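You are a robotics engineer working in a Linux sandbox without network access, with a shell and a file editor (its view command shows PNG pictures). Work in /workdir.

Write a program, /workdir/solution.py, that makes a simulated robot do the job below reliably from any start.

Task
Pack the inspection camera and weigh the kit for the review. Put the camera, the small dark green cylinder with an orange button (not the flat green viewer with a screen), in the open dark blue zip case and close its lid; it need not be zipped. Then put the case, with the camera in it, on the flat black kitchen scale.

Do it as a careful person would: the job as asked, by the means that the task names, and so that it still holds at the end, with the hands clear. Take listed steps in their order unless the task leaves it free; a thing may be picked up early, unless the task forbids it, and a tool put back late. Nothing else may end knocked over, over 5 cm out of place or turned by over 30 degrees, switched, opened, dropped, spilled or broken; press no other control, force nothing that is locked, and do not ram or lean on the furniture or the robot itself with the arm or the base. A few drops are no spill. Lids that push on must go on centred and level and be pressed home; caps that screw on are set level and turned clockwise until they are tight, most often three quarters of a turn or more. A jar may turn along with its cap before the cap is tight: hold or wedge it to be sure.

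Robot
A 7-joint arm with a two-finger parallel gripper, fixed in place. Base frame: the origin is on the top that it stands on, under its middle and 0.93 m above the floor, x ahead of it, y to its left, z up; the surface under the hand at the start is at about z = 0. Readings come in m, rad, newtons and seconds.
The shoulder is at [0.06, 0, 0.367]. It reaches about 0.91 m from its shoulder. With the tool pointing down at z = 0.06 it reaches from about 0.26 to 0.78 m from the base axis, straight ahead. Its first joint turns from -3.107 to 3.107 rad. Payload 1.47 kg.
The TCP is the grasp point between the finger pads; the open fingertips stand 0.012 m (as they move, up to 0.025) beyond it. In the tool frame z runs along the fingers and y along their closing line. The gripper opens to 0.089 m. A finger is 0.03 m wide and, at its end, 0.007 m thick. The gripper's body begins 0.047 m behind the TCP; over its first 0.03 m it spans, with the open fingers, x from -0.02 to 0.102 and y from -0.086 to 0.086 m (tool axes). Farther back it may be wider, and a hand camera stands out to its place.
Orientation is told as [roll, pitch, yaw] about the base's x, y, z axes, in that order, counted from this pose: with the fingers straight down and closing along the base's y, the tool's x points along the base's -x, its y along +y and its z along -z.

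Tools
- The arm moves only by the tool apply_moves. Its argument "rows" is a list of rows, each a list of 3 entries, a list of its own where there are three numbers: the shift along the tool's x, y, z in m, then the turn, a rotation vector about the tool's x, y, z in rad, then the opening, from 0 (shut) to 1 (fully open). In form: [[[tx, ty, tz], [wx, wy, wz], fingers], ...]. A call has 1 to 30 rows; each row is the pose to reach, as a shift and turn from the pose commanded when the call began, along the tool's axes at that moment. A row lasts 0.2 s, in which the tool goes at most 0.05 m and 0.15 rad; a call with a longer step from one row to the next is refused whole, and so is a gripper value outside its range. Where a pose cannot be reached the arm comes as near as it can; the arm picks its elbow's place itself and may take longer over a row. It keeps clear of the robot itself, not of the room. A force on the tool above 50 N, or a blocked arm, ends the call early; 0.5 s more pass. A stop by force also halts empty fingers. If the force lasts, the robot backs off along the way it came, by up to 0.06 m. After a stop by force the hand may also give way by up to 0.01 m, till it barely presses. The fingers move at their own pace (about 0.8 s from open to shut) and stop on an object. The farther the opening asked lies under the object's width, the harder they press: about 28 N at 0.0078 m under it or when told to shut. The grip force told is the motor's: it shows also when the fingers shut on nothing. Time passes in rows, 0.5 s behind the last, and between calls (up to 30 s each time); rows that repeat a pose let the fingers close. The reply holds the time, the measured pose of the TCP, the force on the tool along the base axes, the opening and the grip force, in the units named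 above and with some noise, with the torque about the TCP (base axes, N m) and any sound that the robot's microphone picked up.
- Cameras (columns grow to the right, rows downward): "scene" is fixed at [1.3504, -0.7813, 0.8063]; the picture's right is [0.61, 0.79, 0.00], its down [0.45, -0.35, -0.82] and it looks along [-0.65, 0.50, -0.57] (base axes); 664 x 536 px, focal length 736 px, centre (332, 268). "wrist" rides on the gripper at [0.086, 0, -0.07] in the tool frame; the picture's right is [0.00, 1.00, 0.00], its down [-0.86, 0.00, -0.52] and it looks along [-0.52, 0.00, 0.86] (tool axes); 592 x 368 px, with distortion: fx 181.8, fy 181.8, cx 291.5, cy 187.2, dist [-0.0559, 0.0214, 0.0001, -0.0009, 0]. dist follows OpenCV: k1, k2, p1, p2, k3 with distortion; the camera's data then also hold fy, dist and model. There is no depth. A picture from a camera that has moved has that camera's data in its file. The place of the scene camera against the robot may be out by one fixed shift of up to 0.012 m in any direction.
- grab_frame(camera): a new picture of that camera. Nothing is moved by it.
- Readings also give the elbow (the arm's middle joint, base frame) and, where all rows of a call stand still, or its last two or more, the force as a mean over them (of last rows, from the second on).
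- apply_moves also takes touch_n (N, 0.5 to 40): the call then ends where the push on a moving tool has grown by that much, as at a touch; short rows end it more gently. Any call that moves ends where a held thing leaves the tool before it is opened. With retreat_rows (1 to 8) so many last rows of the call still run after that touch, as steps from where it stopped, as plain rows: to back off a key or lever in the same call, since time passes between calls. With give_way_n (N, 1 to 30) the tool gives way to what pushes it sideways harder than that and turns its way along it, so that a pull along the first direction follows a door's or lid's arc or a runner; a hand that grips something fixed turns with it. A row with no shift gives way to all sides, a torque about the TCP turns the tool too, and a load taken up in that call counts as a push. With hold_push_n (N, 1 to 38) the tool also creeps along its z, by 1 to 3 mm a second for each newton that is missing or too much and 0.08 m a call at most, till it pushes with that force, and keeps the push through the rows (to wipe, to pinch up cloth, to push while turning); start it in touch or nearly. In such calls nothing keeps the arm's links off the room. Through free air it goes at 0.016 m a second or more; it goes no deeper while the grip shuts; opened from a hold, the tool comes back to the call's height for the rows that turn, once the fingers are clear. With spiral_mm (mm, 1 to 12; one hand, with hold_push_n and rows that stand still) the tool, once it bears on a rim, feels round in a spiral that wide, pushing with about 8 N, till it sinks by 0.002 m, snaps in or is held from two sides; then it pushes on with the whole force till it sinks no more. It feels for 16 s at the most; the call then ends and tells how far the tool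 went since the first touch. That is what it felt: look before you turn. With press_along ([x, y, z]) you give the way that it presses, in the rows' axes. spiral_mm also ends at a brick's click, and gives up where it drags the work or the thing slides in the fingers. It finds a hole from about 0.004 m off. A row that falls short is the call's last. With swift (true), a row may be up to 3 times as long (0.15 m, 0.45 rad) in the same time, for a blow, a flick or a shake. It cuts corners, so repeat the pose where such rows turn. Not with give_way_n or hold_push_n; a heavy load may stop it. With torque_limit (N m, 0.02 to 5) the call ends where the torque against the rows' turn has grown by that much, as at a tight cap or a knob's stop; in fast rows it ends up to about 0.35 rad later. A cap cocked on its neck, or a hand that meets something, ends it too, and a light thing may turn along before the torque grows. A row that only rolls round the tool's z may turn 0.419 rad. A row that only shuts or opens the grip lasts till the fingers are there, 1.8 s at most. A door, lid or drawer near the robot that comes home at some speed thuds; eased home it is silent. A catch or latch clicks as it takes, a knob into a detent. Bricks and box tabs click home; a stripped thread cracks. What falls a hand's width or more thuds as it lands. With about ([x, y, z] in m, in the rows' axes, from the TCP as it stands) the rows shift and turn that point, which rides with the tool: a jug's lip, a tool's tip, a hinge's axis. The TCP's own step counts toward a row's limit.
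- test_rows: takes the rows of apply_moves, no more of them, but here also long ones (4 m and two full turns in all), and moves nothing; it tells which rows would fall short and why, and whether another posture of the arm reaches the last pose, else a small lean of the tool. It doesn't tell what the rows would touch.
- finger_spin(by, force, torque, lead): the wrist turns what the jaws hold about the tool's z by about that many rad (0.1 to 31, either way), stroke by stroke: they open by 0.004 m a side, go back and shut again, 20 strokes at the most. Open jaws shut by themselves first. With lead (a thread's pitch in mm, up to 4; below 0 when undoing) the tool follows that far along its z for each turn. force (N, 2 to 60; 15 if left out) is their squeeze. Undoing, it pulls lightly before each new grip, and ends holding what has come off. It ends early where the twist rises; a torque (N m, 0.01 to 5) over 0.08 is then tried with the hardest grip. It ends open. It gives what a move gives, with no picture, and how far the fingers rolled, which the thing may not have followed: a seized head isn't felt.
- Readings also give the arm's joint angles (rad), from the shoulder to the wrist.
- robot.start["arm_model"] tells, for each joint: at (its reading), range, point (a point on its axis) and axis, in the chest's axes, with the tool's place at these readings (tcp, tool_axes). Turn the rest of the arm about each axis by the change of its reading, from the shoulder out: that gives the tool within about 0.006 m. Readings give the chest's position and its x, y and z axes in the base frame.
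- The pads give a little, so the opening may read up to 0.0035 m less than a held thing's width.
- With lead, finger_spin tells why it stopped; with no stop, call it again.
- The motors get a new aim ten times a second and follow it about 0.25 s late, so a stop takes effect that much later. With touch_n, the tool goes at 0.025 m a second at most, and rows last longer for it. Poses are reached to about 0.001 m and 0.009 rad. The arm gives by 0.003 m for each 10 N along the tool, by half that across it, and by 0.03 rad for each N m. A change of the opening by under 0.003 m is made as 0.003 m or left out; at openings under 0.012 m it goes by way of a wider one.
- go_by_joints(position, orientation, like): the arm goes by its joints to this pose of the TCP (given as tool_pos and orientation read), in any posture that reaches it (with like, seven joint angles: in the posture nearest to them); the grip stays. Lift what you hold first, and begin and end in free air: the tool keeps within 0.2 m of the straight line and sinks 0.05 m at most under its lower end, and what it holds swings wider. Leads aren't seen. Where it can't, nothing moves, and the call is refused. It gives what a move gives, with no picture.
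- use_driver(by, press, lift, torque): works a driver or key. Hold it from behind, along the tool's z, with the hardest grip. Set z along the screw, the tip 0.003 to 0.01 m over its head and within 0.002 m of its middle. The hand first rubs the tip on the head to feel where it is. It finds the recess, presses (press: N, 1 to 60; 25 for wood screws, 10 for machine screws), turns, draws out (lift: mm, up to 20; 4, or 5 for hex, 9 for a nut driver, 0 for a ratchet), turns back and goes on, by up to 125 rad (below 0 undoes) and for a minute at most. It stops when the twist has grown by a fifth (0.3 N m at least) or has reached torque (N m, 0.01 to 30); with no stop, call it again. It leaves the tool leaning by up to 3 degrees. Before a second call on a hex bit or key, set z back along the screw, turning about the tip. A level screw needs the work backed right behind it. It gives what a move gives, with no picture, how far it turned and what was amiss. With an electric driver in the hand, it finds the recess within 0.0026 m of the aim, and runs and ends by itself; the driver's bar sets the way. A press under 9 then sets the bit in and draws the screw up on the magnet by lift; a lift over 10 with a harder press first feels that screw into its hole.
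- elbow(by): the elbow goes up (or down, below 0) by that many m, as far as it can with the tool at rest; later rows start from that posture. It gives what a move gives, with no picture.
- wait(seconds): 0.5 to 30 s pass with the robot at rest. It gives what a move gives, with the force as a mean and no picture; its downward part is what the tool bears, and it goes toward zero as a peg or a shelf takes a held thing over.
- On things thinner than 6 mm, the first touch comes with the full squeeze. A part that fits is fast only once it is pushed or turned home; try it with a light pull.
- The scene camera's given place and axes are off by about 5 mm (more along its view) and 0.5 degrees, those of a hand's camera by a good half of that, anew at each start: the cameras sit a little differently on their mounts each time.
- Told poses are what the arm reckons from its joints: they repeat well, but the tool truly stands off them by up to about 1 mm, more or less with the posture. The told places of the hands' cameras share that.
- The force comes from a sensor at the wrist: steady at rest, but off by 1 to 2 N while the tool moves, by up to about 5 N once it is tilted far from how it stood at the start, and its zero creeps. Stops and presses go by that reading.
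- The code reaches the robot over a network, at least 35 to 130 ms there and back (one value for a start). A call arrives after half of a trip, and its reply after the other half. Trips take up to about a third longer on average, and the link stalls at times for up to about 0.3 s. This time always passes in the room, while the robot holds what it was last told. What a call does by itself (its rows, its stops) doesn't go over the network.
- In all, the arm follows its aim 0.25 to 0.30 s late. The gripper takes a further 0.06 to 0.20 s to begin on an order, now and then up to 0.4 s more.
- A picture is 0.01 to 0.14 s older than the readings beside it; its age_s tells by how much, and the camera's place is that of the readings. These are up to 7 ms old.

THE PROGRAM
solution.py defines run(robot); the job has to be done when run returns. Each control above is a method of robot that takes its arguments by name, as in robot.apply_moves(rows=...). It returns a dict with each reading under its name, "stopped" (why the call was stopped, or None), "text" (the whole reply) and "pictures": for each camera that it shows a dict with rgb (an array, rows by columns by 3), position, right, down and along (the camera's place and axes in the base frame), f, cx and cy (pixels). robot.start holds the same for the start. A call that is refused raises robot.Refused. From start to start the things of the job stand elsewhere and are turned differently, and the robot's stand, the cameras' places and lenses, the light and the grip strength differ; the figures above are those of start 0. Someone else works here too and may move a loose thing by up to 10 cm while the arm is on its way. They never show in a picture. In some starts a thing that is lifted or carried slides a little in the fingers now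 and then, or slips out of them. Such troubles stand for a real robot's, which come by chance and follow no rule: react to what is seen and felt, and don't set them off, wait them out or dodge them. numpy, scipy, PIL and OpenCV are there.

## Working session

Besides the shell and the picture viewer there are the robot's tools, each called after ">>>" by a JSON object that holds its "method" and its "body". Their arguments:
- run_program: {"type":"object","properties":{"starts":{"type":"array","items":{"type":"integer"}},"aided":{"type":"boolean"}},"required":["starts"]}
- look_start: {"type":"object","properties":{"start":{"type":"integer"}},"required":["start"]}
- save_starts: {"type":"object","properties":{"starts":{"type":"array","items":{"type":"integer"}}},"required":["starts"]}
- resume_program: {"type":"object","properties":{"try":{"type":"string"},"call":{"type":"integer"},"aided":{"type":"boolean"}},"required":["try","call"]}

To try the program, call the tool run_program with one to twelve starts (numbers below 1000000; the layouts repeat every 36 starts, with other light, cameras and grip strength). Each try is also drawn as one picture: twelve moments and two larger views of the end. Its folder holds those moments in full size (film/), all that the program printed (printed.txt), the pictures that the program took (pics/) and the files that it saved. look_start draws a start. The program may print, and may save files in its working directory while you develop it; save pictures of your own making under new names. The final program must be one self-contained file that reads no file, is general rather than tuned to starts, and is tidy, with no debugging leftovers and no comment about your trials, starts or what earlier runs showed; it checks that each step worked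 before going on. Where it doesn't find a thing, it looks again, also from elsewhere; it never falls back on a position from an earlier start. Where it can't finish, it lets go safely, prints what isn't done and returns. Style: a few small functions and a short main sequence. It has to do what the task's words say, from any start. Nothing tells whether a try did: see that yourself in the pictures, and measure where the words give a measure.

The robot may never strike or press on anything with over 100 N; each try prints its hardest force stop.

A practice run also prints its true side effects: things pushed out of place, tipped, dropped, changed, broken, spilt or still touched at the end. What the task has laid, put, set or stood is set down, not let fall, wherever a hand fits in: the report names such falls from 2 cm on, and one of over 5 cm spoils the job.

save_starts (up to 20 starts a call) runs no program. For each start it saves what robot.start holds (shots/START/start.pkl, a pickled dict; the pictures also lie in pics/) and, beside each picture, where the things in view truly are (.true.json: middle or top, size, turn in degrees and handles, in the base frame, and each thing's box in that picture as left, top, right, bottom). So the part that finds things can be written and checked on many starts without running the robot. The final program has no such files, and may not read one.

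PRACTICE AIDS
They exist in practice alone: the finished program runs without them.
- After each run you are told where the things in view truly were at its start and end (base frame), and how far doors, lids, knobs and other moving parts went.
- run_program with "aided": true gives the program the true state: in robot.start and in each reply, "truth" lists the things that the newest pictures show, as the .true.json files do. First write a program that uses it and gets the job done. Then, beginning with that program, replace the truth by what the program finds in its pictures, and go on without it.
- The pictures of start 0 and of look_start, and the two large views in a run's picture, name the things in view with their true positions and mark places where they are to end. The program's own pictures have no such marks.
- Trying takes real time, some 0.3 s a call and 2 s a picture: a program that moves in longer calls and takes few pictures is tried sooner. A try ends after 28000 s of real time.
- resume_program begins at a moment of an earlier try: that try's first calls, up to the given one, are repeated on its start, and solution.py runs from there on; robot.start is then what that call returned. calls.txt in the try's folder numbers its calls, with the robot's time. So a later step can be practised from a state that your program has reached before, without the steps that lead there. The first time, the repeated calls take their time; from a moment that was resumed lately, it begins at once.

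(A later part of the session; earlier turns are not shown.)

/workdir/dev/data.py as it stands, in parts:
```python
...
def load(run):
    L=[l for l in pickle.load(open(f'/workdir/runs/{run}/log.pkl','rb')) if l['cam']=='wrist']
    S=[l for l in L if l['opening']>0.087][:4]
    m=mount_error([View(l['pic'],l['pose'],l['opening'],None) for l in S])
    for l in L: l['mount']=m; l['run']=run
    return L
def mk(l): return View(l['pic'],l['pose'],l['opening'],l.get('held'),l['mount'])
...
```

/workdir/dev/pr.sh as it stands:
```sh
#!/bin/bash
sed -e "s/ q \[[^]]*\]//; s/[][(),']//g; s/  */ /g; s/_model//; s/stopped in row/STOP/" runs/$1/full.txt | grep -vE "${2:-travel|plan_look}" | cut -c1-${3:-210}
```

View /workdir/runs/016_start117/film.png

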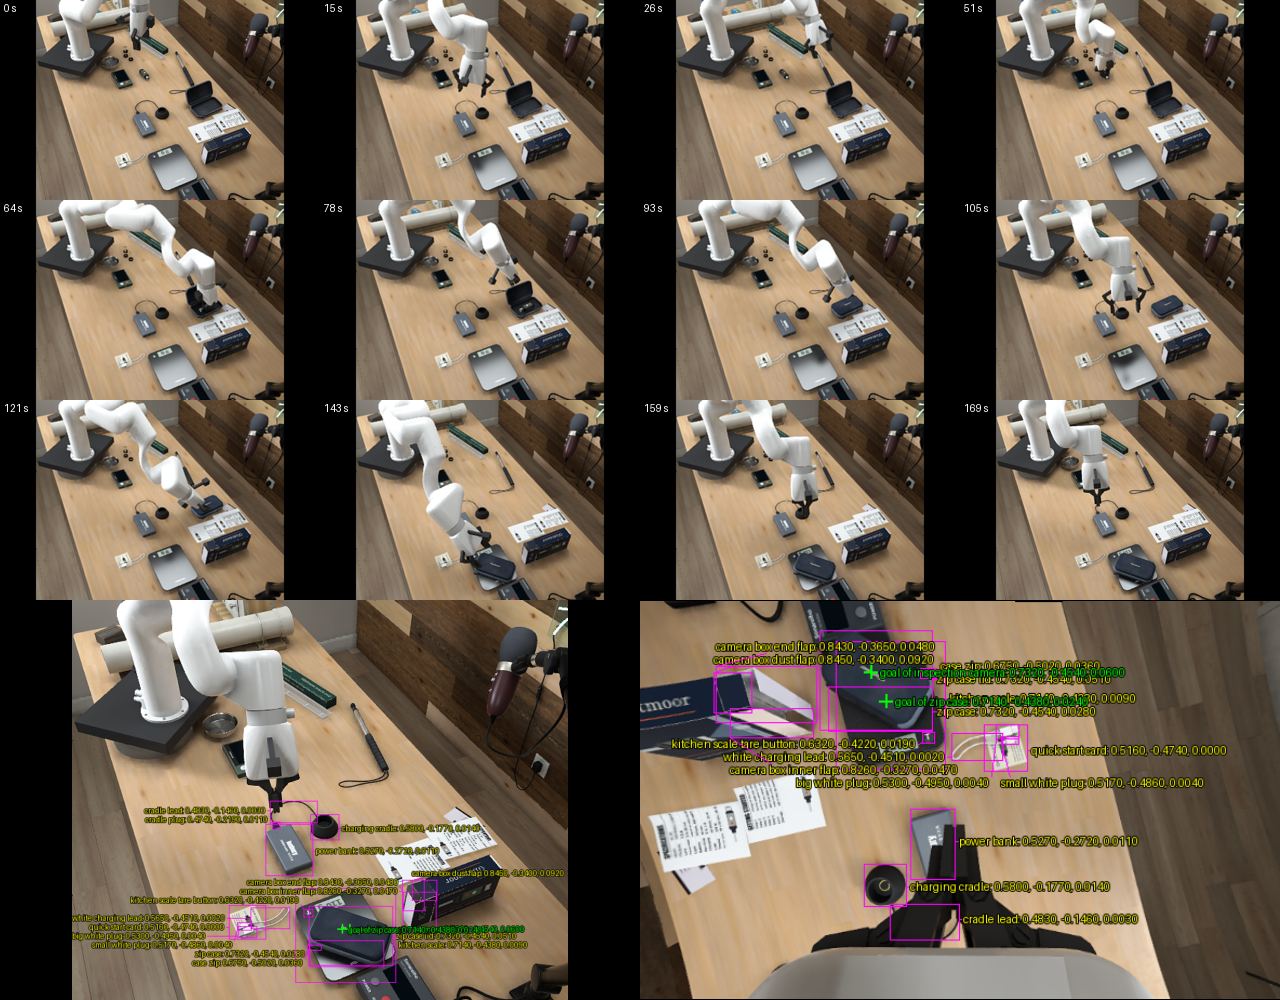

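>>> {"method": "run_program", "body": {"starts": [90,91,92,93,94,95,96,97,98], "aided": true}}

```text
start 90: the program ran to its end; ended at 160 s after 98 calls; force stops 0; side effects: none; picture: runs/017_start90/film.png
truly, at the start (base frame, m): inspection camera middle [0.36, 0.093, 0.013], turned -37.0 degrees; zip case middle [0.734, -0.033, 0.01], turned -40.0 degrees; zip case lid middle [0.678, 0.014, 0.052], turned to 115.0 degrees (shut 0.0, open 178.0); kitchen scale middle [0.642, -0.407, 0.009], turned 56.0 degrees; clear packing tray middle [0.262, 0.351, 0.007], turned -28.0 degrees; long carton middle [0.251, 0.416, 0.015], turned 151.0 degrees; hook tip middle [0.226, 0.205, 0.03], turned -76.0 degrees; stick tip section middle [0.53, 0.251, 0.01], slid to 0.0 (shut 0.0, open 0.218); magnet tip middle [0.184, 0.226, 0.027], turned -72.0 degrees; mirror tip middle [0.163, 0.269, 0.022], turned -67.0 degrees; telescopic stick middle [0.553, 0.216, 0.01], turned 147.0 degrees; steel parts dish middle [0.138, 0.117, 0.014], turned -45.0 degrees; camera viewer middle [0.255, 0.021, 0.009], turned -50.0 degrees; long carton flap middle [0.091, 0.504, 0.034], turned to 104.9 degrees (shut 0.0, open 150.0); viewer power button middle [0.3, -0.006, 0.019], slid to -0.0 (shut 0.0, open 0.002)
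truly, at the end (base frame, m): zip case middle [0.637, -0.403, 0.028], turned -34.0 degrees; zip case lid middle [0.637, -0.403, 0.051], turned to 0.0 degrees (shut 0.0, open 178.0); kitchen scale middle [0.642, -0.407, 0.009], turned 56.0 degrees; power bank middle [0.492, -0.237, 0.011], turned 135.0 degrees; white charging lead middle [0.528, -0.415, 0.004]; quick start card middle [0.481, -0.438, 0.0], turned -45.0 degrees; small white plug middle [0.481, -0.451, 0.004], turned -132.0 degrees; big white plug middle [0.494, -0.459, 0.004], turned -114.0 degrees; case zip middle [0.647, -0.476, 0.036], slid to 0.0 (shut 0.104, open 0.0); cradle plug middle [0.438, -0.183, 0.011], turned 135.0 degrees; charging cradle middle [0.544, -0.141, 0.014], turned -45.0 degrees; kitchen scale tare button middle [0.726, -0.405, 0.019], slid to -0.0 (shut 0.0, open 0.002); camera box dust flap middle [0.81, -0.304, 0.092], turned to 88.8 degrees (shut 0.0, open 140.0); camera box inner flap middle [0.79, -0.291, 0.047], turned to 93.0 degrees (shut 0.0, open 150.0); cradle lead middle [0.448, -0.11, 0.003]; camera box end flap middle [0.807, -0.329, 0.048], turned to 90.0 degrees (shut 0.0, open 160.0)
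truly, parts that move: zip case lid turns from 0 (shut) to 178 (open) degrees: 115 at the start, -0 to 115 on the way, 0 at the end; stick tip section slides from 0 (shut) to 218 (open) mm: 0 at the start, 0 to 0 on the way, 0 at the end; long carton flap turns from 0 (shut) to 150 (open) degrees: 104.9 at the start, 104.9 to 104.9 on the way, 104.9 at the end; viewer power button slides from 0 (shut) to 2 (open) mm: -0 at the start, -0 to -0 on the way, -0 at the end; viewer still button slides from 0 (shut) to 2 (open) mm: -0 at the start, -0 to -0 on the way, -0 at the end; camera light button slides from 0 (shut) to 2 (open) mm: -0 at the start, -0 to -0 on the way, -0 at the end; camera power button slides from 0 (shut) to 2 (open) mm: -0 at the start, -0 to -0 on the way, -0 at the end; camera box dust flap turns from 0 (shut) to 140 (open) degrees: 88.8 at the start, 88.8 to 88.8 on the way, 88.8 at the end
The camera is in the shut case, and the case is on the scale.

start 91: the program ran to its end; ended at 538 s after 335 calls; force stops 0; side effects: none; picture: runs/017_start91/film.png
truly, at the start (base frame, m): inspection camera middle [0.36, 0.093, 0.013], turned -37.0 degrees; zip case middle [0.734, -0.033, 0.01], turned -40.0 degrees; zip case lid middle [0.678, 0.014, 0.052], turned to 115.0 degrees (shut 0.0, open 178.0); kitchen scale middle [0.675, -0.352, 0.009], turned -154.0 degrees; camera power button middle [0.346, 0.104, 0.026], slid to -0.0 (shut 0.0, open 0.002); camera light button middle [0.36, 0.093, 0.026], slid to -0.0 (shut 0.0, open 0.002); stick tip section middle [0.53, 0.251, 0.01], slid to 0.0 (shut 0.0, open 0.218); telescopic stick middle [0.553, 0.216, 0.01], turned 147.0 degrees; hook tip middle [0.226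, 0.205, 0.03], turned -76.0 degrees; clear packing tray middle [0.262, 0.351, 0.007], turned -28.0 degrees; viewer power button middle [0.3, -0.006, 0.019], slid to -0.0 (shut 0.0, open 0.002); magnet tip middle [0.184, 0.226, 0.027], turned -72.0 degrees; wrist cord middle [0.59, 0.052, 0.002]; camera viewer middle [0.255, 0.021, 0.009], turned -50.0 degrees; viewer still button middle [0.279, -0.026, 0.019], slid to -0.0 (shut 0.0, open 0.002); mirror tip middle [0.163, 0.269, 0.022], turned -67.0 degrees
truly, at the end (base frame, m): inspection camera middle [0.356, 0.023, 0.013], turned -13.0 degrees; zip case middle [0.734, -0.033, 0.01], turned -40.0 degrees; zip case lid middle [0.678, 0.014, 0.052], turned to 115.0 degrees (shut 0.0, open 178.0); kitchen scale middle [0.675, -0.352, 0.009], turned -154.0 degrees; camera power button middle [0.34, 0.03, 0.026], slid to -0.0 (shut 0.0, open 0.002); camera light button middle [0.356, 0.023, 0.026], slid to -0.0 (shut 0.0, open 0.002); viewer power button middle [0.299, -0.006, 0.019], slid to -0.0 (shut 0.0, open 0.002); viewer still button middle [0.278, -0.027, 0.019], slid to -0.0 (shut 0.0, open 0.002); camera viewer middle [0.254, 0.021, 0.009], turned -51.0 degrees; cradle lead middle [0.448, -0.11, 0.003]; steel parts dish middle [0.138, 0.117, 0.014], turned -45.0 degrees; magnet tip middle [0.184, 0.226, 0.027], turned -72.0 degrees; cradle plug middle [0.438, -0.183, 0.011], turned 135.0 degrees; wrist cord middle [0.59, 0.052, 0.002]; charging cradle middle [0.544, -0.141, 0.014], turned -45.0 degrees; telescopic stick middle [0.553, 0.216, 0.01], turned 147.0 degrees
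truly, parts that move: zip case lid turns from 0 (shut) to 178 (open) degrees: 115 at the start, 115 to 115 on the way, 115 at the end; camera power button slides from 0 (shut) to 2 (open) mm: -0 at the start, -0 to -0 on the way, -0 at the end; camera light button slides from 0 (shut) to 2 (open) mm: -0 at the start, -0 to -0 on the way, -0 at the end; stick tip section slides from 0 (shut) to 218 (open) mm: 0 at the start, 0 to 0 on the way, 0 at the end; viewer power button slides from 0 (shut) to 2 (open) mm: -0 at the start, -0 to -0 on the way, -0 at the end; viewer still button slides from 0 (shut) to 2 (open) mm: -0 at the start, -0 to -0 on the way, -0 at the end; stick first section slides from 0 (shut) to 218 (open) mm: 0 at the start, 0 to 0 on the way, 0 at the end; stick second section slides from 0 (shut) to 218 (open) mm: 0 at the start, 0 to 0 on the way, 0 at the end
Trouble: the camera is no longer where it was.
Trouble: something is in the way of the fingers.
Trouble: something is in the way of the fingers.
Trouble: something is in the way of the fingers.
Trouble: something is in the way of the fingers.
Trouble: something is in the way of the fingers.
Trouble: something is in the way of the fingers.
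Trouble: something is in the way of the fingers.
Trouble: something is in the way of the fingers.
Trouble: something is in the way of the fingers.
Trouble: something is in the way of the fingers.
Trouble: something is in the way of the fingers.
Not done: the camera is not in the case; the lid is not shut; the case is not on the scale

start 92: the program ran to its end; ended at 159 s after 96 calls; force stops 0; side effects: none; picture: runs/017_start92/film.png
truly, at the start (base frame, m): inspection camera middle [0.36, 0.093, 0.013], turned -37.0 degrees; zip case middle [0.734, -0.033, 0.01], turned -40.0 degrees; zip case lid middle [0.678, 0.014, 0.052], turned to 115.0 degrees (shut 0.0, open 178.0); kitchen scale middle [0.652, -0.373, 0.009], turned 29.0 degrees; cradle plug middle [0.438, -0.183, 0.011], turned 135.0 degrees; power bank middle [0.492, -0.237, 0.011], turned 135.0 degrees; cradle lead middle [0.448, -0.11, 0.003]; charging cradle middle [0.544, -0.141, 0.014], turned -45.0 degrees; white charging lead middle [0.529, -0.416, 0.002]; quick start card middle [0.481, -0.438, 0.0], turned -45.0 degrees; small white plug middle [0.481, -0.451, 0.004], turned -119.0 degrees; viewer still button middle [0.279, -0.026, 0.019], slid to -0.0 (shut 0.0, open 0.002); viewer power button middle [0.3, -0.006, 0.019], slid to -0.0 (shut 0.0, open 0.002); big white plug middle [0.494, -0.459, 0.004], turned -130.0 degrees; lid pocket cord middle [0.652, -0.024, 0.054]; lid pocket cord middle [0.66, -0.014, 0.054]
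truly, at the end (base frame, m): zip case middle [0.654, -0.375, 0.028], turned -46.0 degrees; zip case lid middle [0.654, -0.375, 0.051], turned to -0.0 degrees (shut 0.0, open 178.0); kitchen scale middle [0.652, -0.373, 0.009], turned 29.0 degrees; power bank middle [0.492, -0.237, 0.011], turned 135.0 degrees; white charging lead middle [0.529, -0.416, 0.002]; case zip middle [0.648, -0.448, 0.036], slid to 0.0 (shut 0.104, open 0.0); quick start card middle [0.481, -0.438, 0.0], turned -45.0 degrees; small white plug middle [0.481, -0.451, 0.004], turned -119.0 degrees; big white plug middle [0.494, -0.459, 0.004], turned -130.0 degrees; cradle plug middle [0.438, -0.183, 0.011], turned 135.0 degrees; charging cradle middle [0.544, -0.141, 0.014], turned -45.0 degrees; kitchen scale tare button middle [0.728, -0.41, 0.019], slid to -0.0 (shut 0.0, open 0.002); camera box dust flap middle [0.81, -0.304, 0.092], turned to 88.8 degrees (shut 0.0, open 140.0); camera box inner flap middle [0.79, -0.291, 0.047], turned to 93.0 degrees (shut 0.0, open 150.0); cradle lead middle [0.448, -0.11, 0.003]; camera box end flap middle [0.807, -0.329, 0.048], turned to 90.0 degrees (shut 0.0, open 160.0)
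truly, parts that move: zip case lid turns from 0 (shut) to 178 (open) degrees: 115 at the start, -0 to 115 on the way, -0 at the end; viewer still button slides from 0 (shut) to 2 (open) mm: -0 at the start, -0 to -0 on the way, -0 at the end; viewer power button slides from 0 (shut) to 2 (open) mm: -0 at the start, -0 to -0 on the way, -0 at the end; camera light button slides from 0 (shut) to 2 (open) mm: -0 at the start, -0 to -0 on the way, -0 at the end; camera power button slides from 0 (shut) to 2 (open) mm: -0 at the start, -0 to -0 on the way, -0 at the end; stick tip section slides from 0 (shut) to 218 (open) mm: 0 at the start, 0 to 0 on the way, 0 at the end; camera box dust flap turns from 0 (shut) to 140 (open) degrees: 88.8 at the start, 88.8 to 88.8 on the way, 88.8 at the end; camera box inner flap turns from 0 (shut) to 150 (open) degrees: 93 at the start, 93 to 93 on the way, 93 at the end
The camera is in the shut case, and the case is on the scale.

start 93: the program ran to its end; ended at 155 s after 100 calls; force stops 0; side effects: none; picture: runs/017_start93/film.png
truly, at the start (base frame, m): inspection camera middle [0.36, 0.093, 0.013], turned -37.0 degrees; zip case middle [0.728, -0.043, 0.01], turned 137.0 degrees; zip case lid middle [0.781, -0.093, 0.052], turned to 115.0 degrees (shut 0.0, open 178.0); kitchen scale middle [0.649, -0.436, 0.009], turned 128.0 degrees; camera power button middle [0.346, 0.104, 0.026], slid to -0.0 (shut 0.0, open 0.002); camera light button middle [0.36, 0.093, 0.026], slid to -0.0 (shut 0.0, open 0.002); viewer power button middle [0.3, -0.006, 0.019], slid to -0.0 (shut 0.0, open 0.002); viewer still button middle [0.279, -0.026, 0.019], slid to -0.0 (shut 0.0, open 0.002); camera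 viewer middle [0.255, 0.021, 0.009], turned -50.0 degrees; hook tip middle [0.226, 0.205, 0.03], turned -76.0 degrees; magnet tip middle [0.184, 0.226, 0.027], turned -72.0 degrees; steel parts dish middle [0.138, 0.117, 0.014], turned -45.0 degrees; cradle lead middle [0.448, -0.11, 0.003]; stick tip section middle [0.53, 0.251, 0.01], slid to 0.0 (shut 0.0, open 0.218); telescopic stick middle [0.553, 0.216, 0.01], turned 147.0 degrees; mirror tip middle [0.163, 0.269, 0.022], turned -67.0 degrees
truly, at the end (base frame, m): zip case middle [0.65, -0.437, 0.028], turned 53.0 degrees; zip case lid middle [0.65, -0.437, 0.051], turned to -0.0 degrees (shut 0.0, open 178.0); kitchen scale middle [0.649, -0.436, 0.009], turned 128.0 degrees; white charging lead middle [0.529, -0.417, 0.002]; power bank middle [0.492, -0.237, 0.011], turned 135.0 degrees; quick start card middle [0.481, -0.438, 0.0], turned -45.0 degrees; small white plug middle [0.481, -0.451, 0.004], turned -153.0 degrees; big white plug middle [0.494, -0.459, 0.004], turned -131.0 degrees; kitchen scale tare button middle [0.673, -0.355, 0.019], slid to -0.0 (shut 0.0, open 0.002); cradle plug middle [0.438, -0.183, 0.011], turned 135.0 degrees; case zip middle [0.723, -0.432, 0.036], slid to 0.0 (shut 0.104, open 0.0); charging cradle middle [0.544, -0.141, 0.014], turned -45.0 degrees; camera box dust flap middle [0.81, -0.304, 0.092], turned to 88.8 degrees (shut 0.0, open 140.0); cradle lead middle [0.448, -0.11, 0.003]; camera box inner flap middle [0.79, -0.291, 0.047], turned to 93.0 degrees (shut 0.0, open 150.0); camera box end flap middle [0.807, -0.329, 0.048], turned to 90.0 degrees (shut 0.0, open 160.0)
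truly, parts that move: zip case lid turns from 0 (shut) to 178 (open) degrees: 115 at the start, -0 to 115 on the way, -0 at the end; camera power button slides from 0 (shut) to 2 (open) mm: -0 at the start, -0 to -0 on the way, -0 at the end; camera light button slides from 0 (shut) to 2 (open) mm: -0 at the start, -0 to -0 on the way, -0 at the end; viewer power button slides from 0 (shut) to 2 (open) mm: -0 at the start, -0 to -0 on the way, -0 at the end; viewer still button slides from 0 (shut) to 2 (open) mm: -0 at the start, -0 to -0 on the way, -0 at the end; stick tip section slides from 0 (shut) to 218 (open) mm: 0 at the start, 0 to 0 on the way, 0 at the end; stick first section slides from 0 (shut) to 218 (open) mm: 0 at the start, 0 to 0 on the way, 0 at the end; stick second section slides from 0 (shut) to 218 (open) mm: 0 at the start, 0 to 0 on the way, 0 at the end
The camera is in the shut case, and the case is on the scale.

start 94: the program ran to its end; ended at 154 s after 96 calls; force stops 0; side effects: none; picture: runs/017_start94/film.png
truly, at the start (base frame, m): inspection camera middle [0.36, 0.093, 0.013], turned -37.0 degrees; zip case middle [0.734, -0.033, 0.01], turned -40.0 degrees; zip case lid middle [0.678, 0.014, 0.052], turned to 115.0 degrees (shut 0.0, open 178.0); kitchen scale middle [0.674, -0.351, 0.009], turned 82.0 degrees; camera power button middle [0.346, 0.104, 0.026], slid to -0.0 (shut 0.0, open 0.002); camera light button middle [0.36, 0.093, 0.026], slid to -0.0 (shut 0.0, open 0.002); viewer power button middle [0.3, -0.006, 0.019], slid to -0.0 (shut 0.0, open 0.002); hook tip middle [0.226, 0.205, 0.03], turned -76.0 degrees; camera viewer middle [0.255, 0.021, 0.009], turned -50.0 degrees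; viewer still button middle [0.279, -0.026, 0.019], slid to -0.0 (shut 0.0, open 0.002); magnet tip middle [0.184, 0.226, 0.027], turned -72.0 degrees; stick tip section middle [0.53, 0.251, 0.01], slid to 0.0 (shut 0.0, open 0.218); telescopic stick middle [0.553, 0.216, 0.01], turned 147.0 degrees; steel parts dish middle [0.138, 0.117, 0.014], turned -45.0 degrees; mirror tip middle [0.163, 0.269, 0.022], turned -67.0 degrees; clear packing tray middle [0.262, 0.351, 0.007], turned -28.0 degrees
truly, at the end (base frame, m): zip case middle [0.661, -0.35, 0.028], turned -23.0 degrees; zip case lid middle [0.661, -0.35, 0.051], turned to 0.0 degrees (shut 0.0, open 178.0); kitchen scale middle [0.674, -0.351, 0.009], turned 82.0 degrees; power bank middle [0.492, -0.237, 0.011], turned 135.0 degrees; white charging lead middle [0.529, -0.416, 0.002]; case zip middle [0.684, -0.419, 0.036], slid to 0.0 (shut 0.104, open 0.0); cradle plug middle [0.438, -0.183, 0.011], turned 135.0 degrees; charging cradle middle [0.544, -0.141, 0.014], turned -45.0 degrees; quick start card middle [0.481, -0.438, 0.0], turned -45.0 degrees; small white plug middle [0.481, -0.451, 0.004], turned -119.0 degrees; big white plug middle [0.494, -0.459, 0.004], turned -131.0 degrees; kitchen scale tare button middle [0.749, -0.312, 0.019], slid to -0.0 (shut 0.0, open 0.002); camera box dust flap middle [0.81, -0.304, 0.092], turned to 88.8 degrees (shut 0.0, open 140.0); camera box inner flap middle [0.79, -0.291, 0.047], turned to 93.0 degrees (shut 0.0, open 150.0); cradle lead middle [0.448, -0.11, 0.003]; camera box end flap middle [0.807, -0.329, 0.048], turned to 90.0 degrees (shut 0.0, open 160.0)
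truly, parts that move: zip case lid turns from 0 (shut) to 178 (open) degrees: 115 at the start, 0 to 115.1 on the way, 0 at the end; camera power button slides from 0 (shut) to 2 (open) mm: -0 at the start, -0 to -0 on the way, -0 at the end; camera light button slides from 0 (shut) to 2 (open) mm: -0 at the start, -0 to -0 on the way, -0 at the end; viewer power button slides from 0 (shut) to 2 (open) mm: -0 at the start, -0 to -0 on the way, -0 at the end; viewer still button slides from 0 (shut) to 2 (open) mm: -0 at the start, -0 to -0 on the way, -0 at the end; stick tip section slides from 0 (shut) to 218 (open) mm: 0 at the start, 0 to 0 on the way, 0 at the end; kitchen scale tare button slides from 0 (shut) to 2 (open) mm: -0 at the start, -0 to -0 on the way, -0 at the end; camera box dust flap turns from 0 (shut) to 140 (open) degrees: 88.8 at the start, 88.8 to 88.8 on the way, 88.8 at the end
The camera is in the shut case, and the case is on the scale.

start 95: the program ran to its end; ended at 155 s after 96 calls; force stops 0; side effects: none; picture: runs/017_start95/film.png
truly, at the start (base frame, m): inspection camera middle [0.395, 0.058, 0.013], turned -37.0 degrees; zip case middle [0.77, -0.068, 0.01], turned -40.0 degrees; zip case lid middle [0.713, -0.021, 0.052], turned to 115.0 degrees (shut 0.0, open 178.0); kitchen scale middle [0.704, -0.358, 0.009], turned -38.0 degrees; viewer power button middle [0.335, -0.041, 0.019], slid to -0.0 (shut 0.0, open 0.002); viewer still button middle [0.315, -0.061, 0.019], slid to -0.0 (shut 0.0, open 0.002); camera viewer middle [0.29, -0.014, 0.009], turned -50.0 degrees; hook tip middle [0.262, 0.17, 0.03], turned -76.0 degrees; cradle lead middle [0.483, -0.146, 0.003]; telescopic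 stick middle [0.588, 0.181, 0.01], turned 147.0 degrees; wrist cord middle [0.625, 0.017, 0.002]; stick tip section middle [0.565, 0.215, 0.01], slid to 0.0 (shut 0.0, open 0.218); lid pocket cord middle [0.687, -0.059, 0.054]; lid pocket cord middle [0.695, -0.049, 0.054]; magnet tip middle [0.219, 0.191, 0.027], turned -72.0 degrees; lid pocket cord middle [0.704, -0.039, 0.054]
truly, at the end (base frame, m): zip case middle [0.705, -0.356, 0.028], turned -114.0 degrees; zip case lid middle [0.705, -0.356, 0.051], turned to 0.0 degrees (shut 0.0, open 178.0); kitchen scale middle [0.704, -0.358, 0.009], turned -38.0 degrees; power bank middle [0.527, -0.272, 0.011], turned 135.0 degrees; case zip middle [0.635, -0.378, 0.036], slid to 0.0 (shut 0.104, open 0.0); cradle plug middle [0.474, -0.219, 0.011], turned 135.0 degrees; charging cradle middle [0.58, -0.177, 0.014], turned -45.0 degrees; cradle lead middle [0.483, -0.146, 0.003]; white charging lead middle [0.565, -0.451, 0.002]; quick start card middle [0.516, -0.474, 0.0], turned -45.0 degrees; kitchen scale tare button middle [0.7, -0.442, 0.019], slid to -0.0 (shut 0.0, open 0.002); small white plug middle [0.517, -0.486, 0.004], turned -119.0 degrees; big white plug middle [0.53, -0.495, 0.004], turned -131.0 degrees; camera box dust flap middle [0.845, -0.34, 0.092], turned to 88.8 degrees (shut 0.0, open 140.0); camera box inner flap middle [0.826, -0.327, 0.047], turned to 93.0 degrees (shut 0.0, open 150.0); user guide leaflet middle [0.802, -0.203, 0.001], its own corners [[0.716, -0.213, 0.0], [0.726, -0.223, 0.001], [0.83, -0.129, 0.001], [0.82, -0.119, 0.0]], 57% lying open
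truly, parts that move: zip case lid turns from 0 (shut) to 178 (open) degrees: 115 at the start, -0 to 115 on the way, 0 at the end; viewer power button slides from 0 (shut) to 2 (open) mm: -0 at the start, -0 to -0 on the way, -0 at the end; viewer still button slides from 0 (shut) to 2 (open) mm: -0 at the start, -0 to -0 on the way, -0 at the end; stick tip section slides from 0 (shut) to 218 (open) mm: 0 at the start, 0 to 0 on the way, 0 at the end; camera light button slides from 0 (shut) to 2 (open) mm: -0 at the start, -0 to -0 on the way, -0 at the end; camera power button slides from 0 (shut) to 2 (open) mm: -0 at the start, -0 to -0 on the way, -0 at the end; stick first section slides from 0 (shut) to 218 (open) mm: 0 at the start, 0 to 0 on the way, 0 at the end; stick second section slides from 0 (shut) to 218 (open) mm: 0 at the start, 0 to 0 on the way, 0 at the end
The camera is in the shut case, and the case is on the scale.

start 96: the program ran to its end; ended at 158 s after 96 calls; force stops 0; side effects: none; picture: runs/017_start96/film.png
truly, at the start (base frame, m): inspection camera middle [0.36, 0.093, 0.013], turned -37.0 degrees; zip case middle [0.734, -0.033, 0.01], turned -40.0 degrees; zip case lid middle [0.678, 0.014, 0.052], turned to 115.0 degrees (shut 0.0, open 178.0); kitchen scale middle [0.649, -0.365, 0.009], turned -1.0 degrees; cradle lead middle [0.448, -0.11, 0.003]; cradle plug middle [0.438, -0.183, 0.011], turned 135.0 degrees; charging cradle middle [0.544, -0.141, 0.014], turned -45.0 degrees; lid pocket cord middle [0.652, -0.024, 0.054]; lid pocket cord middle [0.66, -0.014, 0.054]; viewer power button middle [0.3, -0.006, 0.019], slid to -0.0 (shut 0.0, open 0.002); power bank middle [0.492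, -0.237, 0.011], turned 135.0 degrees; lid pocket cord middle [0.668, -0.004, 0.054]; viewer still button middle [0.279, -0.026, 0.019], slid to -0.0 (shut 0.0, open 0.002); camera light button middle [0.36, 0.093, 0.026], slid to -0.0 (shut 0.0, open 0.002); lid pocket cord middle [0.678, 0.008, 0.054]; camera power button middle [0.346, 0.104, 0.026], slid to -0.0 (shut 0.0, open 0.002)
truly, at the end (base frame, m): zip case middle [0.649, -0.366, 0.028], turned -76.0 degrees; zip case lid middle [0.649, -0.366, 0.051], turned to 0.0 degrees (shut 0.0, open 178.0); kitchen scale middle [0.649, -0.365, 0.009], turned -1.0 degrees; power bank middle [0.492, -0.237, 0.011], turned 135.0 degrees; case zip middle [0.608, -0.427, 0.036], slid to 0.0 (shut 0.104, open 0.0); white charging lead middle [0.529, -0.416, 0.002]; quick start card middle [0.481, -0.438, 0.0], turned -45.0 degrees; small white plug middle [0.481, -0.451, 0.004], turned -119.0 degrees; cradle plug middle [0.438, -0.183, 0.011], turned 135.0 degrees; big white plug middle [0.494, -0.459, 0.004], turned -130.0 degrees; charging cradle middle [0.544, -0.141, 0.014], turned -45.0 degrees; kitchen scale tare button middle [0.697, -0.434, 0.019], slid to -0.0 (shut 0.0, open 0.002); camera box dust flap middle [0.81, -0.304, 0.092], turned to 88.8 degrees (shut 0.0, open 140.0); cradle lead middle [0.448, -0.11, 0.003]; camera box inner flap middle [0.79, -0.291, 0.047], turned to 93.0 degrees (shut 0.0, open 150.0); camera box end flap middle [0.807, -0.329, 0.048], turned to 90.0 degrees (shut 0.0, open 160.0)
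truly, parts that move: zip case lid turns from 0 (shut) to 178 (open) degrees: 115 at the start, -0 to 115 on the way, 0 at the end; viewer power button slides from 0 (shut) to 2 (open) mm: -0 at the start, -0 to -0 on the way, -0 at the end; viewer still button slides from 0 (shut) to 2 (open) mm: -0 at the start, -0 to -0 on the way, -0 at the end; camera light button slides from 0 (shut) to 2 (open) mm: -0 at the start, -0 to -0 on the way, -0 at the end; camera power button slides from 0 (shut) to 2 (open) mm: -0 at the start, -0 to -0 on the way, -0 at the end; stick tip section slides from 0 (shut) to 218 (open) mm: 0 at the start, 0 to 0 on the way, 0 at the end; stick first section slides from 0 (shut) to 218 (open) mm: 0 at the start, 0 to 0 on the way, 0 at the end; stick second section slides from 0 (shut) to 218 (open) mm: 0 at the start, 0 to 0 on the way, 0 at the end
The camera is in the shut case, and the case is on the scale.

start 97: the program ran to its end; ended at 194 s after 123 calls; force stops 0; side effects: none; picture: runs/017_start97/film.png
truly, at the start (base frame, m): inspection camera middle [0.36, 0.093, 0.013], turned -37.0 degrees; zip case middle [0.734, -0.033, 0.01], turned -40.0 degrees; zip case lid middle [0.678, 0.014, 0.052], turned to 115.0 degrees (shut 0.0, open 178.0); kitchen scale middle [0.692, -0.369, 0.009], turned -128.0 degrees; camera light button middle [0.36, 0.093, 0.026], slid to -0.0 (shut 0.0, open 0.002); camera power button middle [0.346, 0.104, 0.026], slid to -0.0 (shut 0.0, open 0.002); wrist cord middle [0.59, 0.052, 0.002]; lid pocket cord middle [0.652, -0.024, 0.054]; lid pocket cord middle [0.66, -0.014, 0.054]; viewer power button middle [0.3, -0.006, 0.019], slid to -0.0 (shut 0.0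, open 0.002); lid pocket cord middle [0.668, -0.004, 0.054]; lid pocket cord middle [0.678, 0.008, 0.054]; telescopic stick middle [0.553, 0.216, 0.01], turned 147.0 degrees; cradle lead middle [0.448, -0.11, 0.003]; viewer still button middle [0.279, -0.026, 0.019], slid to -0.0 (shut 0.0, open 0.002); stick tip section middle [0.53, 0.251, 0.01], slid to 0.0 (shut 0.0, open 0.218)
truly, at the end (base frame, m): zip case middle [0.708, -0.37, 0.028], turned -98.0 degrees; zip case lid middle [0.708, -0.37, 0.051], turned to 0.0 degrees (shut 0.0, open 178.0); kitchen scale middle [0.692, -0.369, 0.009], turned -128.0 degrees; power bank middle [0.492, -0.237, 0.011], turned 135.0 degrees; kitchen scale tare button middle [0.608, -0.364, 0.019], slid to -0.0 (shut 0.0, open 0.002); case zip middle [0.646, -0.41, 0.036], slid to -0.0 (shut 0.104, open 0.0); white charging lead middle [0.529, -0.416, 0.002]; charging cradle middle [0.544, -0.141, 0.014], turned -45.0 degrees; cradle plug middle [0.438, -0.183, 0.011], turned 135.0 degrees; quick start card middle [0.481, -0.438, 0.0], turned -45.0 degrees; small white plug middle [0.481, -0.451, 0.004], turned -119.0 degrees; big white plug middle [0.494, -0.459, 0.004], turned -131.0 degrees; camera box dust flap middle [0.81, -0.304, 0.092], turned to 88.8 degrees (shut 0.0, open 140.0); camera box inner flap middle [0.79, -0.291, 0.047], turned to 93.0 degrees (shut 0.0, open 150.0); cradle lead middle [0.448, -0.11, 0.003]; camera box end flap middle [0.807, -0.329, 0.048], turned to 90.0 degrees (shut 0.0, open 160.0)
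truly, parts that move: zip case lid turns from 0 (shut) to 178 (open) degrees: 115 at the start, -0 to 115 on the way, 0 at the end; camera light button slides from 0 (shut) to 2 (open) mm: -0 at the start, -0 to -0 on the way, -0 at the end; camera power button slides from 0 (shut) to 2 (open) mm: -0 at the start, -0 to -0 on the way, -0 at the end; viewer power button slides from 0 (shut) to 2 (open) mm: -0 at the start, -0 to -0 on the way, -0 at the end; viewer still button slides from 0 (shut) to 2 (open) mm: -0 at the start, -0 to -0 on the way, -0 at the end; stick tip section slides from 0 (shut) to 218 (open) mm: 0 at the start, 0 to 0 on the way, 0 at the end; kitchen scale tare button slides from 0 (shut) to 2 (open) mm: -0 at the start, -0 to -0 on the way, -0 at the end; camera box dust flap turns from 0 (shut) to 140 (open) degrees: 88.8 at the start, 88.8 to 88.8 on the way, 88.8 at the end
Trouble: the camera is no longer where it was.
The camera is in the shut case, and the case is on the scale.

start 98: the program ran to its end; ended at 162 s after 98 calls; force stops 0; side effects: none; picture: runs/017_start98/film.png
truly, at the start (base frame, m): inspection camera middle [0.36, 0.093, 0.013], turned -37.0 degrees; zip case middle [0.734, -0.033, 0.01], turned -40.0 degrees; zip case lid middle [0.678, 0.014, 0.052], turned to 115.0 degrees (shut 0.0, open 178.0); kitchen scale middle [0.68, -0.353, 0.009], turned -54.0 degrees; camera power button middle [0.346, 0.104, 0.026], slid to -0.0 (shut 0.0, open 0.002); camera light button middle [0.36, 0.093, 0.026], slid to -0.0 (shut 0.0, open 0.002); stick tip section middle [0.53, 0.251, 0.01], slid to 0.0 (shut 0.0, open 0.218); telescopic stick middle [0.553, 0.216, 0.01], turned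 147.0 degrees; hook tip middle [0.226, 0.205, 0.03], turned -76.0 degrees; clear packing tray middle [0.262, 0.351, 0.007], turned -28.0 degrees; magnet tip middle [0.184, 0.226, 0.027], turned -72.0 degrees; viewer power button middle [0.3, -0.006, 0.019], slid to -0.0 (shut 0.0, open 0.002); wrist cord middle [0.59, 0.052, 0.002]; long carton middle [0.251, 0.416, 0.015], turned 151.0 degrees; camera viewer middle [0.255, 0.021, 0.009], turned -50.0 degrees; mirror tip middle [0.163, 0.269, 0.022], turned -67.0 degrees
truly, at the end (base frame, m): zip case lid middle [0.682, -0.351, 0.051], turned to 0.0 degrees (shut 0.0, open 178.0); kitchen scale middle [0.68, -0.353, 0.009], turned -54.0 degrees; case zip middle [0.608, -0.353, 0.036], slid to 0.0 (shut 0.104, open 0.0); power bank middle [0.492, -0.237, 0.011], turned 135.0 degrees; charging cradle middle [0.544, -0.141, 0.014], turned -45.0 degrees; cradle plug middle [0.438, -0.183, 0.011], turned 135.0 degrees; white charging lead middle [0.529, -0.416, 0.002]; kitchen scale tare button middle [0.653, -0.433, 0.019], slid to -0.0 (shut 0.0, open 0.002); quick start card middle [0.481, -0.438, 0.0], turned -45.0 degrees; small white plug middle [0.481, -0.451, 0.004], turned -119.0 degrees; camera box dust flap middle [0.81, -0.304, 0.092], turned to 88.8 degrees (shut 0.0, open 140.0); big white plug middle [0.494, -0.459, 0.004], turned -131.0 degrees; camera box inner flap middle [0.79, -0.291, 0.047], turned to 93.0 degrees (shut 0.0, open 150.0); cradle lead middle [0.448, -0.11, 0.003]; camera box end flap middle [0.807, -0.329, 0.048], turned to 90.0 degrees (shut 0.0, open 160.0); user guide leaflet middle [0.767, -0.167, 0.001], its own corners [[0.681, -0.177, 0.0], [0.691, -0.188, 0.001], [0.795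, -0.094, 0.001], [0.785, -0.083, 0.0]], 57% lying open
truly, parts that move: zip case lid turns from 0 (shut) to 178 (open) degrees: 115 at the start, -0 to 115 on the way, 0 at the end; camera power button slides from 0 (shut) to 2 (open) mm: -0 at the start, -0 to -0 on the way, -0 at the end; camera light button slides from 0 (shut) to 2 (open) mm: -0 at the start, -0 to -0 on the way, -0 at the end; stick tip section slides from 0 (shut) to 218 (open) mm: 0 at the start, 0 to 0 on the way, 0 at the end; viewer power button slides from 0 (shut) to 2 (open) mm: -0 at the start, -0 to -0 on the way, -0 at the end; viewer still button slides from 0 (shut) to 2 (open) mm: -0 at the start, -0 to -0 on the way, -0 at the end; stick first section slides from 0 (shut) to 218 (open) mm: 0 at the start, 0 to 0 on the way, 0 at the end; kitchen scale tare button slides from 0 (shut) to 2 (open) mm: -0 at the start, -0 to -0 on the way, -0 at the end
The camera is in the shut case, and the case is on the scale.
```

```bash
cd /workdir; python3 dev/sm.py 017 | cut -c1-260; bash dev/pr.sh 017_start91 "travel|plan_look|jaws|let_go|open_case|scale scale|NOTE" 230 | sed -e 's/p case.*//' | head -48 | cut -c1-180; ls runs/017_start91/pics | head -20
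```

```text
017_start90 scale:0.82/0.76/1.00(n0.00) open_:0.90/0.55/0.42(n0.38) camer:0.86/1.00/1.00(n0.60) sleev:0.78/1.00/1.00(n0.00) shut_:0.85/0.95/1.00(n0.54) | drop:3.20/20 pick:-0.08/20 drop:1.20/20 push:1.04/15 grip:2.68/10 carry:0.06/10 press:5.94/15 F1 sag 0,0,0
017_start91 scale:0.91/0.77/2.19(n0.31) open_:0.96/0.78/1.41(n0.43) camer:0.33/0.01/0.73(n0.67) | drop:3.20/20 pick:-0.08/20 drop:3.27/20 pick:20.00/0 pick:10.05/10 drop:3.21/20 F3 sag 
017_start92 scale:0.83/0.77/1.00(n0.00) open_:0.89/0.44/0.42(n0.39) camer:0.90/1.00/1.00(n0.46) sleev:0.81/1.00/1.00(n0.00) shut_:0.90/0.95/1.00(n0.60) | drop:3.36/20 pick:-0.08/20 drop:1.36/20 push:1.05/15 grip:2.57/10 carry:0.07/10 press:5.42/30 F1 sag 0,0,0
017_start93 scale:0.82/0.76/1.00(n0.44) open_:0.89/0.83/0.34(n0.81) camer:0.79/1.00/1.00(n0.43) sleev:0.72/1.00/1.00(n0.00) shut_:0.87/0.95/1.00(n0.60) | drop:1.69/0 pick:-0.00/0 push:5.64/15 grip:2.61/20 carry:0.19/20 press:6.04/15 F2 sag 0,0,0,0,0,0,0,0,0
017_start94 scale:0.84/0.87/1.00(n0.21) open_:0.89/0.41/0.42(n0.37) camer:0.85/0.96/1.00(n0.59) sleev:0.77/1.00/1.00(n0.00) shut_:0.88/0.95/1.00(n0.60) | drop:3.20/20 pick:-0.08/20 drop:1.20/20 push:1.05/15 grip:3.15/10 carry:0.06/10 press:4.76/30 F2 sag 0,0,0
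017_start95 scale:0.83/0.77/1.85(n0.00) open_:0.74/0.77/0.39(n0.39) camer:0.85/1.00/1.00(n0.29) sleev:0.82/1.00/1.00(n0.00) shut_:0.85/0.95/0.98(n0.56) | drop:9.29/10 pick:-0.05/10 drop:8.29/10 push:4.58/30 grip:6.67/20 carry:0.17/20 press:6.61/15 F1 sag 0,0,0
017_start96 scale:0.84/0.90/1.00(n0.00) open_:0.89/0.52/0.42(n0.33) camer:0.89/1.00/1.00(n0.52) sleev:0.78/1.00/1.00(n0.00) shut_:0.89/0.94/1.00(n0.60) | drop:3.20/20 pick:-0.08/20 drop:1.20/20 push:1.05/15 grip:2.83/10 carry:0.07/10 press:3.73/30 F2 sag 0,0,0
017_start97 scale:0.84/0.78/1.00(n0.32) open_:0.90/0.44/0.43(n0.46) camer:0.41/0.01/0.73(n0.48) sleev:0.79/1.00/1.00(n0.00) shut_:0.84/0.94/1.00(n0.54) | drop:3.20/20 pick:-0.08/20 drop:3.13/20 pick:-0.10/20 drop:1.13/20 push:1.04/15 grip:4.44/10 carry:0.15/10
017_start98 scale:0.83/0.88/1.00(n0.00) open_:0.89/0.48/0.47(n0.40) camer:0.89/1.00/1.00(n0.43) sleev:0.82/1.00/1.00(n0.00) shut_:0.85/0.95/1.00(n0.56) | drop:3.27/20 pick:-0.08/20 drop:1.27/20 push:1.04/15 grip:3.29/10 carry:0.11/10 press:5.96/15 F1 sag 0,0,0
 PIC 0 survey/look_at camera 0.36 0.093 0.013 -37.0 
 PIC 1 survey/look_at camera 0.36 0.093 0.013 -37.0 
 PIC 2 survey/look_at camera 0.36 0.093 0.013 -37.0 
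 PIC 3 survey/look_at camera 0.36 0.093 0.013 -37.0 
 SEARCH sleeve None | next 0.0s
 SEARCH camera camera 0.3533 0.0967 142.9 z0.0 c=0.90 col=1.00 seen=1.00 | next camera 0.2695 -0.0225 168.7 z0.0 c=0.58 col=0.86 seen=0.36 0.6s
 PLAN plan_drop cost 3.20 best 3.20 tilt 20 20
 PLAN plan_pick cost -0.08 best -0.08 tilt 20 20
 PIC 4 pack/pick_camera/approach camera 0.36 0.093 0.013 -37.0 
 FIT camera 0.356 0.0965 142.9 z0.0 c=0.91 col=1.00 seen=1.00
44.5 pack/pick_camera/move 0.372 0.0866 0.0632 0. 0.35 -0.65 F -0.2 0.2 0.3 open 0.048 
 PIC 5 pack/pick_camera camera 0.356 0.023 0.013 -13.0 
 FIT camera 0.378 0.095 137.2 z0.0 c=0.33 col=0.01 seen=0.73
 SEARCH camera None | next camera 0.3051 -0.0051 45.5 z0.0 c=0.39 col=1.00 seen=0.89 0.1s
Trouble: the camera is no longer where it was.
 PIC 6 survey/look_at camera 0.356 0.023 0.013 -13.0 
 PIC 7 survey/look_at camera 0.356 0.023 0.013 -13.0 
 PIC 8 survey/look_at camera 0.356 0.023 0.013 -13.0 
 PIC 9 survey/look_at camera 0.356 0.023 0.013 -13.0 
 SEARCH sleeve None | next 0.0s
 SEARCH camera camera 0.3466 0.0269 155.6 z0.0 c=0.85 col=1.00 seen=1.00 | next camera 0.3047 0.0094 132.2 z0.0 c=0.58 col=0.70 seen=1.00 0.5s
 PLAN plan_drop cost 3.27 best 3.27 tilt 20 20
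 PLAN plan_pick cost 20.00 best -0.11 tilt 0 0
 PIC 10 pack/pick_camera/approach camera 0.356 0.023 0.013 -13.0 
 FIT camera 0.3461 0.0284 155.6 z0.0 c=0.83 col=1.00 seen=1.00
86.0 pack/pick_camera/move 0.3469 0.0294 0.063 -0.01 0. 2.72 F 0.0 0.2 0.2 open 0.0476 
 PIC 11 pack/pick_camera camera 0.356 0.023 0.013 -13.0 
 FIT camera 0.3423 0.0291 155.1 z0.0 c=0.76 col=0.88 seen=1.00
88.2 pack/pick_camera/move 0.347 0.0279 0.041 0. 0. 2.72 F 0.4 0.2 0.8 open 0.0476 STOP 7: TOUCH; the commanded pose now lies on the rows line 
Trouble: something is in the way of the fingers.
 PIC 12 survey/look_at camera 0.356 0.023 0.013 -13.0 
 PIC 13 survey/look_at camera 0.356 0.023 0.013 -13.0 
 PIC 14 survey/look_at camera 0.356 0.023 0.013 -13.0 
 PIC 15 survey/look_at camera 0.356 0.023 0.013 -13.0 
 SEARCH sleeve None | next 0.0s
 SEARCH camera camera 0.3502 0.0248 154.9 z0.0 c=0.89 col=1.00 seen=1.00 | next camera 0.2809 -0.0283 5.6 z0.0 c=0.44 col=0.56 seen=1.00 0.7s
 PLAN plan_drop cost 3.20 best 3.20 tilt 20 20
 PLAN plan_pick cost 10.05 best -0.11 tilt 10 10
 PIC 16 pack/pick_camera/approach camera 0.356 0.023 0.013 -13.0 
 FIT camera 0.3487 0.0271 154.9 z0.0 c=0.84 col=1.00 seen=1.00
129.3 pack/pick_camera/move 0.3408 0.0313 0.0635 -0. 0.16 2.7 F -0.4 0.1 -0.2 open 0.0488 
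 PIC 17 pack/pick_camera camera 0.356 0.023 0.013 -13.0 
 FIT camera 0.3462 0.0281 155.5 z0.0 c=0.79 col=1.00 seen=1.00
131.3 pack/pick_camera/move 0.3439 0.0297 0.0431 0. 0.17 2.71 F -0.6 0.8 2.7 open 0.0488 STOP 6: TOUCH; the commanded pose now lies on the rows line 
Trouble: something is in the way of the fingers.
 PIC 18 survey/look_at camera 0.356 0.023 0.013 -13.0 
 PIC 19 survey/look_at camera 0.356 0.023 0.013 -13.0 
 PIC 20 survey/look_at camera 0.356 0.023 0.013 -13.0 
000_scene.json
000_scene.png
000_wrist.json
000_wrist.png
005_wrist.json
005_wrist.png
011_wrist.json
011_wrist.png
016_wrist.json
016_wrist.png
021_wrist.json
021_wrist.png
028_wrist.json
028_wrist.png
030_wrist.json
030_wrist.png
040_wrist.json
040_wrist.png
045_wrist.json
045_wrist.png
```

```bash
cd /workdir; bash dev/pr.sh 017_start97 "travel|plan_look|jaws|let_go|open_case|scale scale|NOTE" 230 | sed -e 's/p case.*//' | head -24 | cut -c1-180; cat dev/data.py
```

```text
 PIC 0 survey/look_at camera 0.36 0.093 0.013 -37.0 
 PIC 1 survey/look_at camera 0.36 0.093 0.013 -37.0 
 PIC 2 survey/look_at camera 0.36 0.093 0.013 -37.0 
 PIC 3 survey/look_at camera 0.36 0.093 0.013 -37.0 
 SEARCH sleeve None | next 0.0s
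 SEARCH camera camera 0.3534 0.097 142.9 z0.0 c=0.87 col=1.00 seen=1.00 | next camera 0.3055 0.0117 132.7 z0.0 c=0.58 col=0.67 seen=1.00 0.6s
 PLAN plan_drop cost 3.20 best 3.20 tilt 20 20
 PLAN plan_pick cost -0.08 best -0.08 tilt 20 20
 PIC 4 pack/pick_camera/approach camera 0.36 0.093 0.013 -37.0 
 FIT camera 0.3559 0.0948 142.9 z0.0 c=0.91 col=1.00 seen=1.00
38.0 pack/pick_camera/move 0.3707 0.0843 0.0632 0. 0.35 -0.65 F 0.0 0.4 0.2 open 0.0479 
 PIC 5 pack/pick_camera camera 0.436 0.117 0.013 24.0 
 FIT camera 0.3874 0.0828 138.9 z0.0 c=0.41 col=0.01 seen=0.73
 SEARCH camera None | next camera 0.3098 0.0134 110.1 z0.0 c=0.54 col=0.89 seen=0.82 0.1s
Trouble: the camera is no longer where it was.
 PIC 6 survey/look_at camera 0.436 0.117 0.013 24.0 
 PIC 7 survey/look_at camera 0.436 0.117 0.013 24.0 
 PIC 8 survey/look_at camera 0.436 0.117 0.013 24.0 
 PIC 9 survey/look_at camera 0.436 0.117 0.013 24.0 
 SEARCH sleeve None | next 0.0s
 SEARCH camera camera 0.4298 0.1206 146.9 z0.0 c=0.86 col=0.90 seen=2.00 | next camera 0.3069 0.0084 -44.4 z0.0 c=0.61 col=0.77 seen=1.00 0.6s
 PLAN plan_drop cost 3.13 best 3.13 tilt 20 20
 PLAN plan_pick cost -0.10 best -0.10 tilt 20 20
 PIC 10 pack/pick_camera/approach camera 0.436 0.117 0.013 24.0 
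import sys,pickle,glob; sys.path.insert(0,'/workdir/dev')
from core import *
np.set_printoptions(suppress=True,precision=2,linewidth=200)
def load(run):
    L=[l for l in pickle.load(open(f'/workdir/runs/{run}/log.pkl','rb')) if l['cam']=='wrist']
    S=[l for l in L if l['opening']>0.087][:4]
    m=mount_error([View(l['pic'],l['pose'],l['opening'],None) for l in S])
    for l in L: l['mount']=m; l['run']=run
    return L
def mk(l): return View(l['pic'],l['pose'],l['opening'],l.get('held'),l['mount'])
def tp(l,n):
    x=l['known'][n]; return np.array([*x['centre'][:2],x['yaw']*DEG])
def draw(v,items,S=1.5):
    im=(np.clip(v.rgb[...,::-1],0,1)**0.8*255).astype('u1'); im[np.isnan(v.cues['warm'])]//=2; im[np.isnan(v.cues['warm']),0]+=100
    im=cv2.resize(im,None,fx=S,fy=S,interpolation=cv2.INTER_CUBIC)
    for cue,F,R in items:
        e=v.edge(cue,F[None],R,0.004)[0]
        for ring in (v.pixels(apply(F,R(0)))+.5)*S:
            for p,q in zip(np.clip(ring,-9999,9999),e): cv2.circle(im,tuple(p.astype(int)),2,(255,255,255) if np.isnan(q) else (0,int(255*max(q,0)),int(255*(1-max(q,0)))),-1)
    return im
```

```bash
cd /workdir/dev; python3 - <<'E'
from data import *
L=load('017_start91')
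ims=[]
for k in (6,10,11,17):
    v=mk(L[k]); im=(np.clip(v.rgb[...,::-1],0,1)**0.8*255).astype('u1')
    ims.append(im)
cv2.imwrite('/tmp/a.png',np.vstack([np.hstack(ims[:2]),np.hstack(ims[2:])]))
for x in L[10]['truth']:
    if 'viewer' in x['name'] or 'camera' in x['name'][:18]: print({k:v for k,v in x.items() if k in('name','centre','size','yaw')})
E
```

```text
{'name': 'inspection camera', 'centre': [0.356, 0.023, 0.013], 'size': [0.026, 0.026, 0.078], 'yaw': -13.0}
{'name': 'camera power button', 'centre': [0.34, 0.03, 0.026]}
{'name': 'camera light button', 'centre': [0.356, 0.023, 0.026]}
{'name': 'viewer power button', 'centre': [0.299, -0.006, 0.019]}
{'name': 'viewer still button', 'centre': [0.278, -0.027, 0.019]}
{'name': 'camera viewer', 'centre': [0.254, 0.021, 0.009], 'size': [0.018, 0.078, 0.136], 'yaw': 4.0}
```

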